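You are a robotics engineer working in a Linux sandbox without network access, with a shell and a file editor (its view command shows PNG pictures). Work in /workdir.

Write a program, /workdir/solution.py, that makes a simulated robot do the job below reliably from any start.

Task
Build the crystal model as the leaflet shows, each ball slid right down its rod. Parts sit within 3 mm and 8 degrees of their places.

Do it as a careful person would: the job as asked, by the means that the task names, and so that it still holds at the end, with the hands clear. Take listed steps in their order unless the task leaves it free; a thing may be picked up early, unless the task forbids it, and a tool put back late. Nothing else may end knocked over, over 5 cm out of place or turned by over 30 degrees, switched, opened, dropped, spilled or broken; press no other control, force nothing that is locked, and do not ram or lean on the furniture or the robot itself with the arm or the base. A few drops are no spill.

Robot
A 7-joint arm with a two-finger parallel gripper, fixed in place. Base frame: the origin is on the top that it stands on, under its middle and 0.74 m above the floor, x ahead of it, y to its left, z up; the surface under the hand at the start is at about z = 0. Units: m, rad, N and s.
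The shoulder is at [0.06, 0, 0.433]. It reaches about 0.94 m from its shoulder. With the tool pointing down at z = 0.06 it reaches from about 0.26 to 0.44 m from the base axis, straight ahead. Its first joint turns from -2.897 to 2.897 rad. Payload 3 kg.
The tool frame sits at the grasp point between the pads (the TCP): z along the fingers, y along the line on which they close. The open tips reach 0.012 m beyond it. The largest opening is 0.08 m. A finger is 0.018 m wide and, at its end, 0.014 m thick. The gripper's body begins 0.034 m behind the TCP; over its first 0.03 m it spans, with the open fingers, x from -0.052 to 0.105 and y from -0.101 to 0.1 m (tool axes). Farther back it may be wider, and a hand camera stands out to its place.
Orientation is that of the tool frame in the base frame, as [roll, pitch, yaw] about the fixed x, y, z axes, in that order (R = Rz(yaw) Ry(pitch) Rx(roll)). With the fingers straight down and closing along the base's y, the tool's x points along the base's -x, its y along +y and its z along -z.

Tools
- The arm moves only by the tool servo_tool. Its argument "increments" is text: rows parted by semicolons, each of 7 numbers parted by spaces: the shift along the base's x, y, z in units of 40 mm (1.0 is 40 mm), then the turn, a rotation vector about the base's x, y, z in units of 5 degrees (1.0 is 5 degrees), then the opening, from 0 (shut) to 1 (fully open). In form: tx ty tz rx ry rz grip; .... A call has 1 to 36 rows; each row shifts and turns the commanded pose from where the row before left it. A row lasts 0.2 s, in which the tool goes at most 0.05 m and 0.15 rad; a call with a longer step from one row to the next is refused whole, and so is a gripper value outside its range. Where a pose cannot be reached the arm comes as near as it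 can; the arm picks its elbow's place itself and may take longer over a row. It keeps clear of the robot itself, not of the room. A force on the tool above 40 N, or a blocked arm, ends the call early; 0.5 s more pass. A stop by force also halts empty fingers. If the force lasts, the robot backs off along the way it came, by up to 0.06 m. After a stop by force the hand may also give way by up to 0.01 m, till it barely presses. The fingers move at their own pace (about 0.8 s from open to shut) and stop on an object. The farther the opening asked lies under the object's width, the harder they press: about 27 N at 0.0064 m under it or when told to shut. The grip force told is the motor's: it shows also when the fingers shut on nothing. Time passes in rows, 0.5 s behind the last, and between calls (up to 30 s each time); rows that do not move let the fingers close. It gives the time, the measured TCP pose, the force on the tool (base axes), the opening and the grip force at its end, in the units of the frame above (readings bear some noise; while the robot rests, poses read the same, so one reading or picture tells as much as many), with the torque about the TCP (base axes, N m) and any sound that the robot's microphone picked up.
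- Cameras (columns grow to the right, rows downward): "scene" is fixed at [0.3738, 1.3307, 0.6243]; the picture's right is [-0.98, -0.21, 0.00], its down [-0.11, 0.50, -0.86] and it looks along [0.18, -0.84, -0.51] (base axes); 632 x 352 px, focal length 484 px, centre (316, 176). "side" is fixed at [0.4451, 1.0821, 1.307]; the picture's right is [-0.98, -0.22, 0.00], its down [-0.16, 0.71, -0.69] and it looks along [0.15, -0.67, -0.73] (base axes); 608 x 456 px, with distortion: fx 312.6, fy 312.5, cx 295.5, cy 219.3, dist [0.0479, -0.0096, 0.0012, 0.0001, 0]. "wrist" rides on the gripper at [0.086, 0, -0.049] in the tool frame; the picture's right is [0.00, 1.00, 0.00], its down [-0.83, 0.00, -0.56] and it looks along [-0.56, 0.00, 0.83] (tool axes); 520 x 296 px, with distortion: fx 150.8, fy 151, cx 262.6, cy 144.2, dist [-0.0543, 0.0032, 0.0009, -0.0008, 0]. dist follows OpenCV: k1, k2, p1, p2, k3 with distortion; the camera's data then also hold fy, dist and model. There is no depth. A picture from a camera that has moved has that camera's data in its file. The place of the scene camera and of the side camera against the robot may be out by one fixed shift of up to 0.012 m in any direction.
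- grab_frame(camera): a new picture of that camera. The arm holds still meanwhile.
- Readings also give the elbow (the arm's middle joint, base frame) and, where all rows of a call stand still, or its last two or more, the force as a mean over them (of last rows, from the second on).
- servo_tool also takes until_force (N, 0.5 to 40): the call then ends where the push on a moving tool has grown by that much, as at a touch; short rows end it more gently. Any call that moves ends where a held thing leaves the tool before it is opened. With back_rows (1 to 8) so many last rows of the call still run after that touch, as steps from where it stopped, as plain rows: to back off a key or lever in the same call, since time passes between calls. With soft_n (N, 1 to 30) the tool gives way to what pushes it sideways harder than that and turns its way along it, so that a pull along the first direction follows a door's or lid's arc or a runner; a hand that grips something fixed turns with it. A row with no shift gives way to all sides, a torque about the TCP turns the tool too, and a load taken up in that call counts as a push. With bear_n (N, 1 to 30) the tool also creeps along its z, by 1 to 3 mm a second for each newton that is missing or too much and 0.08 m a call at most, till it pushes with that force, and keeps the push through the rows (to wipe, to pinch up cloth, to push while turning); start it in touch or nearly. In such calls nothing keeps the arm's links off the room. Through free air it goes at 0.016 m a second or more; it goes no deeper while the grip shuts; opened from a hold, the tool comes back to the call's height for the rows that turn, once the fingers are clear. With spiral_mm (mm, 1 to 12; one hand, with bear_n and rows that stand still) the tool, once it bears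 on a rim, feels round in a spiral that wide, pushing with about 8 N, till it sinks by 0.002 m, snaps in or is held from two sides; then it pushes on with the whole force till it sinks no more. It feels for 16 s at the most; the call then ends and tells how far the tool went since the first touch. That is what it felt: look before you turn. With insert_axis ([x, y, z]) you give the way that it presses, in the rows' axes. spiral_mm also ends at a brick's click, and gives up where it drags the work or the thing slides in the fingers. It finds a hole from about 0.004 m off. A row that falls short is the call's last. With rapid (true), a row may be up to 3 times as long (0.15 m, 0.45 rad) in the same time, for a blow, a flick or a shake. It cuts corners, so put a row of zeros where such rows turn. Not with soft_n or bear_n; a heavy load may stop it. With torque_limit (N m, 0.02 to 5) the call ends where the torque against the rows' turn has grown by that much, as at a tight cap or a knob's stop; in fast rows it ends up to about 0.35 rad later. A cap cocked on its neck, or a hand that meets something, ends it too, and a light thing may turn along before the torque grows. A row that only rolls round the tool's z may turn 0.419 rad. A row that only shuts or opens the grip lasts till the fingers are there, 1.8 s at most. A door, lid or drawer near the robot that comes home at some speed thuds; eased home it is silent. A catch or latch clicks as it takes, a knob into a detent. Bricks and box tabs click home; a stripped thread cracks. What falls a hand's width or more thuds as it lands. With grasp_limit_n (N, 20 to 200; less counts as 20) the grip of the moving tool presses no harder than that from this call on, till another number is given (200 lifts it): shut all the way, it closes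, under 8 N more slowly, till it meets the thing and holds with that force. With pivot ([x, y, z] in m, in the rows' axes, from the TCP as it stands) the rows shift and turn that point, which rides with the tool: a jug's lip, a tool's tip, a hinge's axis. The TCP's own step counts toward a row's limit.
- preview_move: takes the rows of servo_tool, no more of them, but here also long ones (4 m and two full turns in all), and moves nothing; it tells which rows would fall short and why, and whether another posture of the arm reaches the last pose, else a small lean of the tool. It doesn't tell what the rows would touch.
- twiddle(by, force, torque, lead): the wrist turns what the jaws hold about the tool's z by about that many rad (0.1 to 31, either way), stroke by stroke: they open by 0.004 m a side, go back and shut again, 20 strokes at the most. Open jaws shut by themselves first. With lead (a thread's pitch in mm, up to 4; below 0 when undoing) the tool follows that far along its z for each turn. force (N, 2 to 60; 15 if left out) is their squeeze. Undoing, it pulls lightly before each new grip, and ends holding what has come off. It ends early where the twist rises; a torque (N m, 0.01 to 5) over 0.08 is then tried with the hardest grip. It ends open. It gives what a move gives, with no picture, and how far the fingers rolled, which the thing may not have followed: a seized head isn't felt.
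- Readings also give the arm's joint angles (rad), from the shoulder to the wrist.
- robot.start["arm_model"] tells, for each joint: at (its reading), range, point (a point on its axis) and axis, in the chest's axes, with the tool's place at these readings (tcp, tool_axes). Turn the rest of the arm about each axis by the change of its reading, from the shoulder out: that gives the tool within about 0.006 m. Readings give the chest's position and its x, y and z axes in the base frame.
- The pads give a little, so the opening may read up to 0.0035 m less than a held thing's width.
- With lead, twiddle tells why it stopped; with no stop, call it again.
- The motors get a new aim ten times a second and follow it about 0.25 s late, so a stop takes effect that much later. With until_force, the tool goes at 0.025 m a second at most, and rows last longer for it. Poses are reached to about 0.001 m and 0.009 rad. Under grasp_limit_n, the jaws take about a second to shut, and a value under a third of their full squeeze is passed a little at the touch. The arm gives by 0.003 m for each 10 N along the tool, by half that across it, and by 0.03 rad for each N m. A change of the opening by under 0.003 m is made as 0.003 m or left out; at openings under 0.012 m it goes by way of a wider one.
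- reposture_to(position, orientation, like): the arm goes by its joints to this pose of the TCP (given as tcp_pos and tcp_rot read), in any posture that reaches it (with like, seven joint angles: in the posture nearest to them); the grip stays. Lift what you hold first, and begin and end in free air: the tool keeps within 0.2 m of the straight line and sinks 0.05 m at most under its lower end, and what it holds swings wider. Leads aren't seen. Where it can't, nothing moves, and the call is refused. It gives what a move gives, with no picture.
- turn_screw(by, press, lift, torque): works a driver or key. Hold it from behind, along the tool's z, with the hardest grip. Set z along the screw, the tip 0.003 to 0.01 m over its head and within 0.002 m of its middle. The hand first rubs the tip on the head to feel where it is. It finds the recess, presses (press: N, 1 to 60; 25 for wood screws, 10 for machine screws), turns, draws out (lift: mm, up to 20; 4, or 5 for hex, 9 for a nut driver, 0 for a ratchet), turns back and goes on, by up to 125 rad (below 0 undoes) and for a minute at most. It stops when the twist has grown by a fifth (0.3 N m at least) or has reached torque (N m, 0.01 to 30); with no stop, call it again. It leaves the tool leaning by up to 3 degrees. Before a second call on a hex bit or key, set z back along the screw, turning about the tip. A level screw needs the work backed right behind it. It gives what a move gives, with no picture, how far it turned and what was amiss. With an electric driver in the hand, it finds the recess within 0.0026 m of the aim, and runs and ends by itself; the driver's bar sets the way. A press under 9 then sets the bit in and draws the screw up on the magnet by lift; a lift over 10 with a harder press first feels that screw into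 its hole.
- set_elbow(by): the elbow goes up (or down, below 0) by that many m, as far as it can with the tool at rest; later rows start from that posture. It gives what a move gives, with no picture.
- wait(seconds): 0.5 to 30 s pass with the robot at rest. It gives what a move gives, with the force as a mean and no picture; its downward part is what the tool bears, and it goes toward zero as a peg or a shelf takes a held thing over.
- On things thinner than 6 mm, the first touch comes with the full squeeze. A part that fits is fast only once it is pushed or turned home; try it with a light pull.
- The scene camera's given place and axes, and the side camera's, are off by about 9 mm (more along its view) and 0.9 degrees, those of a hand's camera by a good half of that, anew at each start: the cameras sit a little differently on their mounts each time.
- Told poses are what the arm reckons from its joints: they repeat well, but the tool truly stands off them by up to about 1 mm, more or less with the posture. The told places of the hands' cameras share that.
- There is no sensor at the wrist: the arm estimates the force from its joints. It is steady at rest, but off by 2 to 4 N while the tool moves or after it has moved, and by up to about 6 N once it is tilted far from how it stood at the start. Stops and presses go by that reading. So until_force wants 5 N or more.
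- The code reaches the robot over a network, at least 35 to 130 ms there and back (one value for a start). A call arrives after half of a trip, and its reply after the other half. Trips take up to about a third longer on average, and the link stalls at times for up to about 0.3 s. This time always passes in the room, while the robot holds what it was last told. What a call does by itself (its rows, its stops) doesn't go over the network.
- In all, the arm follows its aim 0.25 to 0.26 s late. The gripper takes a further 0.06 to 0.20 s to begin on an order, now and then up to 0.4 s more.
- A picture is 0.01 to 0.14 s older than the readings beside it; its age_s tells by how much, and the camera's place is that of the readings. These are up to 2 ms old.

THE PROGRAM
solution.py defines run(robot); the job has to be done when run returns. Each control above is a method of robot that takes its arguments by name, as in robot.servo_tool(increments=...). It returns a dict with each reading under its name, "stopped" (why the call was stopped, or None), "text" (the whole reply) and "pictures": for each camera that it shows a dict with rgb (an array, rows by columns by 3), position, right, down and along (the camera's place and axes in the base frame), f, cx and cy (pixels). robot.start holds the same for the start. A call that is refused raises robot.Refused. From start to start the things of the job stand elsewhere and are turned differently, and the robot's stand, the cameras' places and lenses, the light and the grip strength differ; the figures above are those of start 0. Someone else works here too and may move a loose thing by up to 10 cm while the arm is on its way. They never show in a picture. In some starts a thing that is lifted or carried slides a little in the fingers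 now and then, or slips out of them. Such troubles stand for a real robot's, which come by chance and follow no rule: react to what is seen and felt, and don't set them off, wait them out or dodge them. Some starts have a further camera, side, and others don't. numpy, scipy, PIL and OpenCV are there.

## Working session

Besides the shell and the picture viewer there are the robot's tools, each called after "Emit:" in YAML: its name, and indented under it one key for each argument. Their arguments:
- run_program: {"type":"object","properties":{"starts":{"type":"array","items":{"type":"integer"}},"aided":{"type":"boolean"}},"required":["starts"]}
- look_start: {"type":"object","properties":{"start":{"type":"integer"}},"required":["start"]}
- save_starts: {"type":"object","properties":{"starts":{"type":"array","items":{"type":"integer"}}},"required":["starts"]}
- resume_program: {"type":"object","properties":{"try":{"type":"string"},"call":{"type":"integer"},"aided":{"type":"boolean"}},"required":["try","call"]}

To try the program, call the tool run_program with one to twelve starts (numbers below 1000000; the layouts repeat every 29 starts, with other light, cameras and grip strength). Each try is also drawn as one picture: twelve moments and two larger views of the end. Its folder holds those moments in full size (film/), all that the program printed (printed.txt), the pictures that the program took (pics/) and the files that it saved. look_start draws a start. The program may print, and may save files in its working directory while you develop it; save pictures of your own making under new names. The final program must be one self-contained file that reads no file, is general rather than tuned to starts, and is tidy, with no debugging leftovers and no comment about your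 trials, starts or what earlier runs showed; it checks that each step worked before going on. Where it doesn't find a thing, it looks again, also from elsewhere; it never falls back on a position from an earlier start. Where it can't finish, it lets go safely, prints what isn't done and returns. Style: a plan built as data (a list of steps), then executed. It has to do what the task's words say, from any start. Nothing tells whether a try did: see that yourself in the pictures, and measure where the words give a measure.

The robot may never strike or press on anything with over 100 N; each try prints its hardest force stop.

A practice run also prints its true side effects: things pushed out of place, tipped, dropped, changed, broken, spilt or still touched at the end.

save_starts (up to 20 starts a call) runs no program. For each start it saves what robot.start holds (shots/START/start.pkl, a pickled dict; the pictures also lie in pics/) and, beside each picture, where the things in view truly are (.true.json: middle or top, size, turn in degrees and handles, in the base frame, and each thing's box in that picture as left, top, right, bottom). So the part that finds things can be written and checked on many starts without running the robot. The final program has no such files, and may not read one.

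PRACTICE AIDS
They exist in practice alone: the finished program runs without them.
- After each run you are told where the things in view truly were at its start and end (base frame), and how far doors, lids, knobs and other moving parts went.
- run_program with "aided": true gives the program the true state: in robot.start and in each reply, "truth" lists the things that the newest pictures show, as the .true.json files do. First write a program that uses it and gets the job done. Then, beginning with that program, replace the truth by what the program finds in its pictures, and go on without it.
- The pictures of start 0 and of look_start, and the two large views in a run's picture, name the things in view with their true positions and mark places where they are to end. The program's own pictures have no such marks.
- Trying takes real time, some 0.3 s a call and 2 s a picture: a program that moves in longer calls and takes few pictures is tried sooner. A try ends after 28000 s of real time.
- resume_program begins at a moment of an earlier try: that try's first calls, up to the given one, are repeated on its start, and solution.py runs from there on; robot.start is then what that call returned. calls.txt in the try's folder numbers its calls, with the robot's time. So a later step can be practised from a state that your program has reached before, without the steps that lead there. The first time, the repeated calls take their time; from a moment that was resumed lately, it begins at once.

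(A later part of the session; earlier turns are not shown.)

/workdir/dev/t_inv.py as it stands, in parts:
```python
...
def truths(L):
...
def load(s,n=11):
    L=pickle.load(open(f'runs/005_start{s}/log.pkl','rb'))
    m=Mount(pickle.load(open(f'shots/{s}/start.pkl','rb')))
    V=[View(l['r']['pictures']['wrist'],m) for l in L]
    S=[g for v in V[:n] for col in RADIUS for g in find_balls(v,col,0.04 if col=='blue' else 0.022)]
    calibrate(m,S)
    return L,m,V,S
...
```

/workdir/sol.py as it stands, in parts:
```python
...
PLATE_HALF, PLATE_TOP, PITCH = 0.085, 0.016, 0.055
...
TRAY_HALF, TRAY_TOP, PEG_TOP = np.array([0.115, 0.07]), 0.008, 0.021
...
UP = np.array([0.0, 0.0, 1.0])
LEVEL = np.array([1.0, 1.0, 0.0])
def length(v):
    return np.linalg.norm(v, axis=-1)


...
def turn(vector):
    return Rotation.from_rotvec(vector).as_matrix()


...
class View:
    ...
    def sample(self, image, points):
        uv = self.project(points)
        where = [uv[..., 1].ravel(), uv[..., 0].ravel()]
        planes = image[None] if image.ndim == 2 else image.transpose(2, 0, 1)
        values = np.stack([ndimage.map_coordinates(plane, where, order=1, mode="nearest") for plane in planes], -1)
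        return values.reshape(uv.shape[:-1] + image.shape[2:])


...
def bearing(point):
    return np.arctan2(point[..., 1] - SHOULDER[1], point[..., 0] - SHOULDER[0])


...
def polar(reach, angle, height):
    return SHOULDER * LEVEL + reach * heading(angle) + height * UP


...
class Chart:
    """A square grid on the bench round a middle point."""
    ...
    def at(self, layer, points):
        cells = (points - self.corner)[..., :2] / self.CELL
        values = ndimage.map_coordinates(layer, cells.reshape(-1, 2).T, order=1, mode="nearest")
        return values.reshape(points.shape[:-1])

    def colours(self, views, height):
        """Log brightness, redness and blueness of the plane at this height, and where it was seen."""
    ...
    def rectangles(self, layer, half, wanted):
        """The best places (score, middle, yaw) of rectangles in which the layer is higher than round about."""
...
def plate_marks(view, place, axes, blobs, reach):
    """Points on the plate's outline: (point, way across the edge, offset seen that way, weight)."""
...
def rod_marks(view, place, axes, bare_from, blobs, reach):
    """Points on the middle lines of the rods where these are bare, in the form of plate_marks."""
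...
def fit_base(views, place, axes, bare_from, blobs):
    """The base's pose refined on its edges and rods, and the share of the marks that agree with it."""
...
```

View /workdir/pics/a.png

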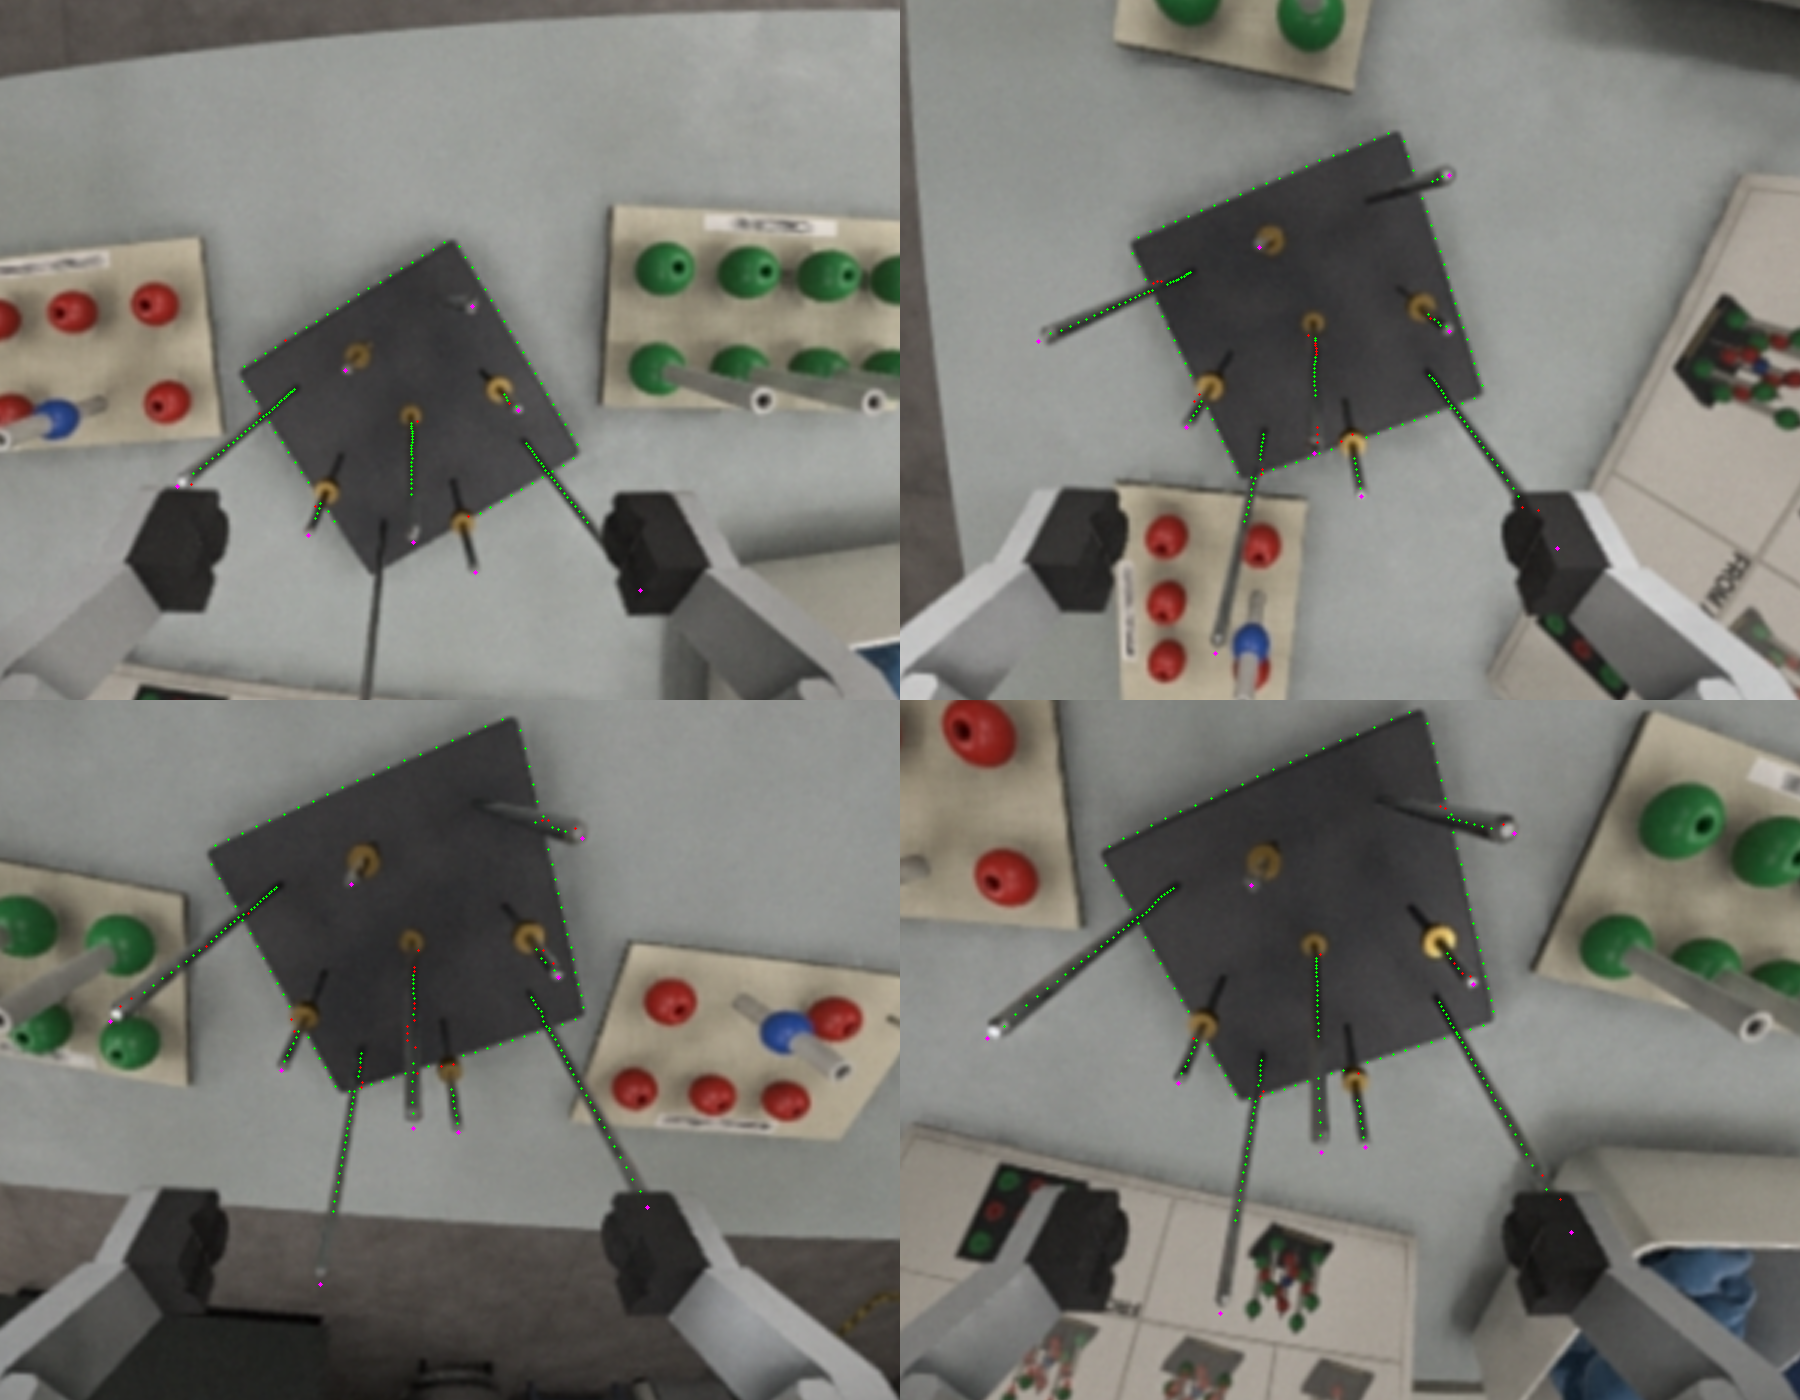

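View /workdir/pics/b.png

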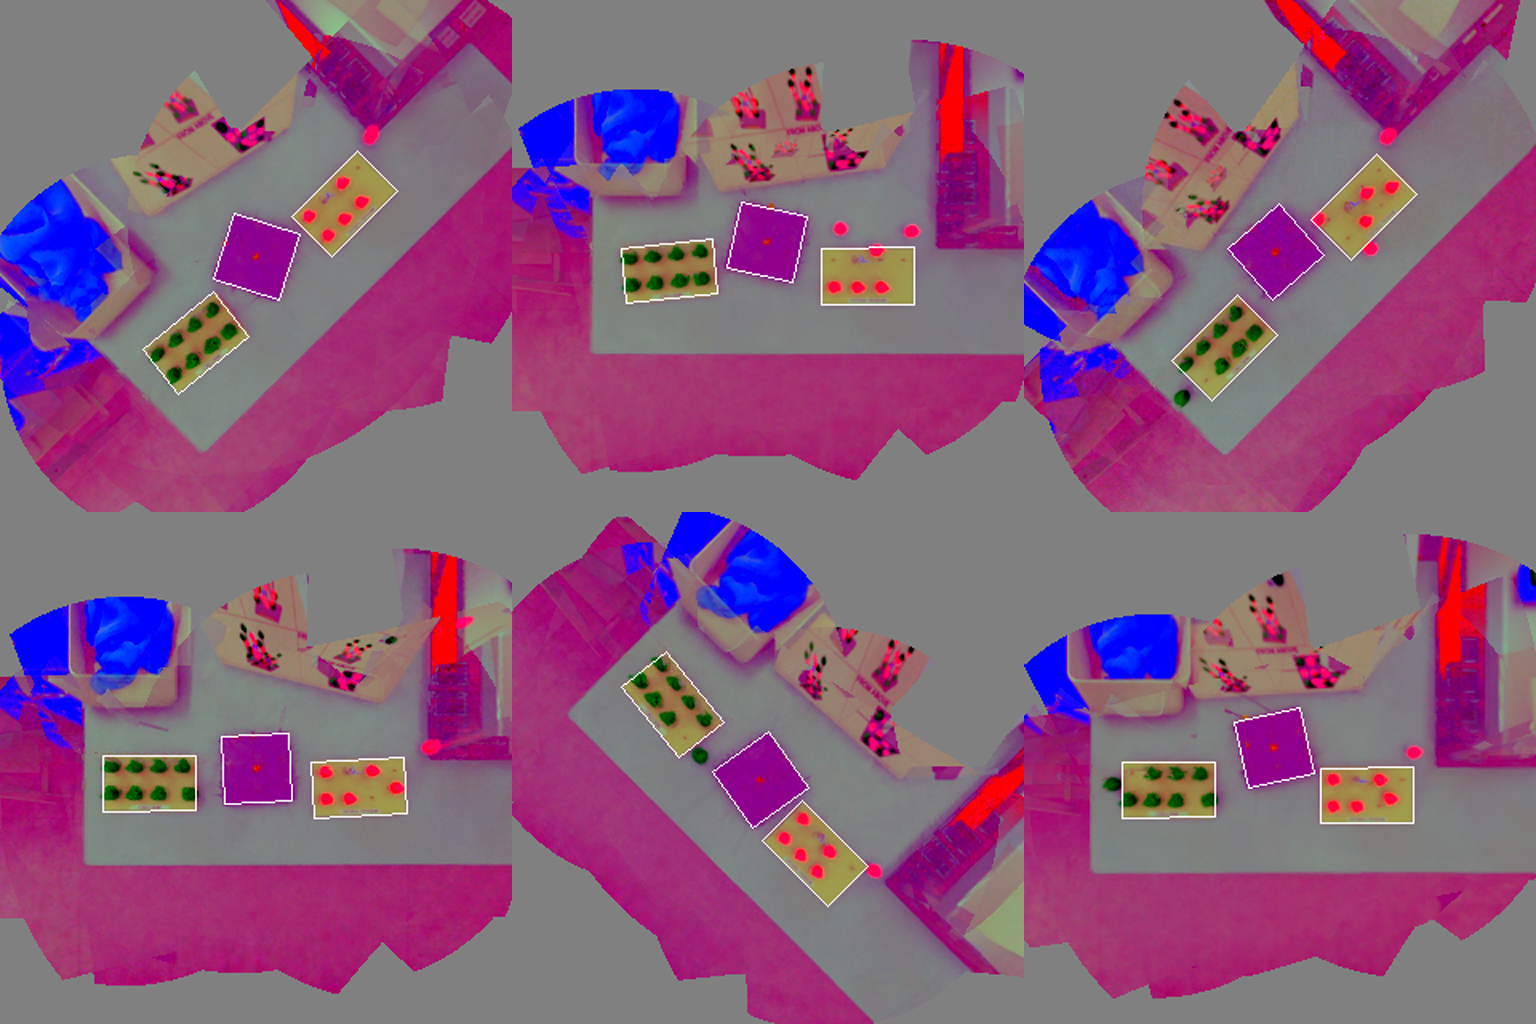

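```bash
cd /workdir; cat > dev/t_dim.py <<'E'
import sys,pickle,time;sys.path.insert(0,'.');sys.path.insert(0,'dev')
import sol
from sol import *
from t_inv import load,truths
np.set_printoptions(precision=2,suppress=True,linewidth=160)
bare=np.array([0.026]+4*[0.08]+4*[0.024])
sol.PLATE_TOP=0.0205
for s in (0,2,13,24,9,23):
    L,m,V,S=load(s,11);T=truths(L);b=[t for t in T if 'base' in t[0]][0]
    p,a,ok=fit_base(V[2:],b[1]*LEVEL,turn(np.radians(b[3])*UP),bare,[()]*9)
    rows=[];y=[];nb=0
    for v in V[2:]:
        for kind,(P,W,O,Wt) in enumerate((plate_marks(v,p,a,(),2),rod_marks(v,p,a,bare,(),2))):
            loc=(P-p)@a
            for Pi,w,o,wt,l in zip(P,W,O,Wt,loc):
                r=np.zeros(10);r[:2]=w[:2];r[2:5]=np.cross(Pi-p,w)
                if kind==0:
                    out=np.where(np.abs(l)>0.0845,np.sign(l),0)*LEVEL;r[5]=w@a@out;r[6 if l[2]>0.01 else 7]=w[2];r[9]=1/wt/0.35;nb+=l[2]<0.01
                else: r[8]=w@a@(l*LEVEL/PITCH)
                rows.append(r*wt);y.append(o*wt)
    A=np.array(rows);y=np.array(y);x=least_squares(lambda x:A@x-y,np.zeros(10),loss='cauchy',x_scale='jac').x
    print(s,'half %.2f top %.2f bottom %.2f (%d) pitch %.2f biaspx %.2f'%((PLATE_HALF+x[5])*1e3,(0.0205+p[2]+x[6])*1e3,(p[2]+x[7])*1e3,nb,(PITCH+x[8])*1e3,x[9]),ok)
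    # rod width
    prof=[]
    for v in V[7:]:
        p1,a1,_=fit_base([v],p,a,bare,[()])
        P,W,O,Wt=rod_marks(v,p1,a1,bare,(),1.5);k=length(P-v.place)<0.13
        st=np.arange(-4,4.01,0.1)*1e-3
        if k.any():
            g=length(np.diff(v.sample(v.light,(P+W*O[:,None])[k][:,None]+st[:,None]*W[k][:,None]),axis=1));prof+=list(g/g.max(1,keepdims=True))
    g=np.mean(prof,0);print('   rod edges',(st[:40][np.argmax(g[:40])]+5e-5)*1e3,(st[40:][np.argmax(g[40:])]+5e-5)*1e3)
    ch=Chart(polar(0.65,bearing(b[1]),0));col,seen=ch.colours(V[1:8],0.008)
    Y=ch.rectangles(np.clip(col[...,1]-col[...,2],0,0.3),TRAY_HALF,2)
    for sc,c,yaw in Y:
        loc=np.array([(t[1]-c)@turn(yaw*UP) for t in T if 'ball' in t[0] and length((t[1]-c)*LEVEL)<0.11])
        print('   tray',ch.at(col[...,0],c),ch.at(col[...,1],c),ch.at(col[...,2],c),np.round(loc[:,:2]*1000).astype(int).tolist() if s in(0,24) else '')
    q=polar(0.44,bearing(b[1]),0)+np.random.randn(200,3)*0.02;print('   leaflet',[round(float(np.median(ch.at(col[...,k],q))),2) for k in range(3)])
E
python dev/t_dim.py
```

```text
0 half 85.28 top 18.47 bottom 5.14 (141) pitch 54.97 biaspx 0.09 0.8325358851674641
   rod edges -2.2499999999999987 2.5500000000000056
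   tray 0.037175655 0.07054925 -0.105461836 [[-85, 42], [31, 42], [-86, -24], [-28, -24], [30, -24], [-27, 42]]
   tray -0.059916973 0.048410654 -0.12574697 [[-83, 41], [-83, -25], [-25, 41], [-25, -26], [34, 40], [33, -26], [91, 40], [90, -26]]
   leaflet [-0.01, -0.0, -0.0]
2 half 85.46 top 18.20 bottom 5.21 (117) pitch 55.08 biaspx 0.06 0.7848605577689243
   rod edges -2.2499999999999987 2.1500000000000052
   tray 0.042360306 0.06605363 -0.103507996 
   tray -0.11573839 0.057690382 -0.11499643 
   leaflet [-0.52, 0.05, -0.09]
13 half 84.93 top 18.75 bottom 5.54 (108) pitch 54.70 biaspx 0.16 0.7852257181942545
   rod edges -2.2499999999999987 2.3500000000000063
   tray -0.1254363 0.059127092 -0.12741685 
   tray -0.071493626 0.072562695 -0.12207174 
   leaflet [-0.39, 0.05, -0.07]
24 half 84.91 top 18.47 bottom 5.73 (109) pitch 54.84 biaspx 0.23 0.7919151756129887
   rod edges -2.4499999999999984 2.2500000000000053
   tray 0.08180666 0.069010735 -0.10877991 [[-85, 43], [31, 40], [-87, -23], [-29, -25], [87, -5], [-27, 41]]
   tray -0.055444717 0.054239273 -0.1209321 [[-87, 41], [-87, -25], [-29, 41], [-29, -25], [29, 40], [29, -26], [87, 40]]
   leaflet [0.04, -0.0, -0.0]
9 half 84.94 top 19.72 bottom 6.06 (94) pitch 54.75 biaspx 0.17 0.7693811074918567
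   rod edges -3.0499999999999994 2.3500000000000063
   tray 0.015995502 0.06730771 -0.09969711 
   tray -0.092755795 0.053941727 -0.11134577 
   leaflet [-0.19, 0.02, -0.03]
23 half 84.87 top 19.03 bottom 5.27 (103) pitch 54.91 biaspx 0.17 0.7667953667953668
   rod edges -2.4499999999999984 2.450000000000006
   tray 0.098490715 0.06816721 -0.1072278 
   tray -0.093719006 0.05783224 -0.13415313 
   leaflet [-0.0, 0.05, -0.04]/workdir/sol.py:529: RuntimeWarning: invalid value encountered in arcsin
  pixels = np.array([dot(unit(c), first), dot(unit(c), second), np.arcsin(radii / length(c)) - angles])
```

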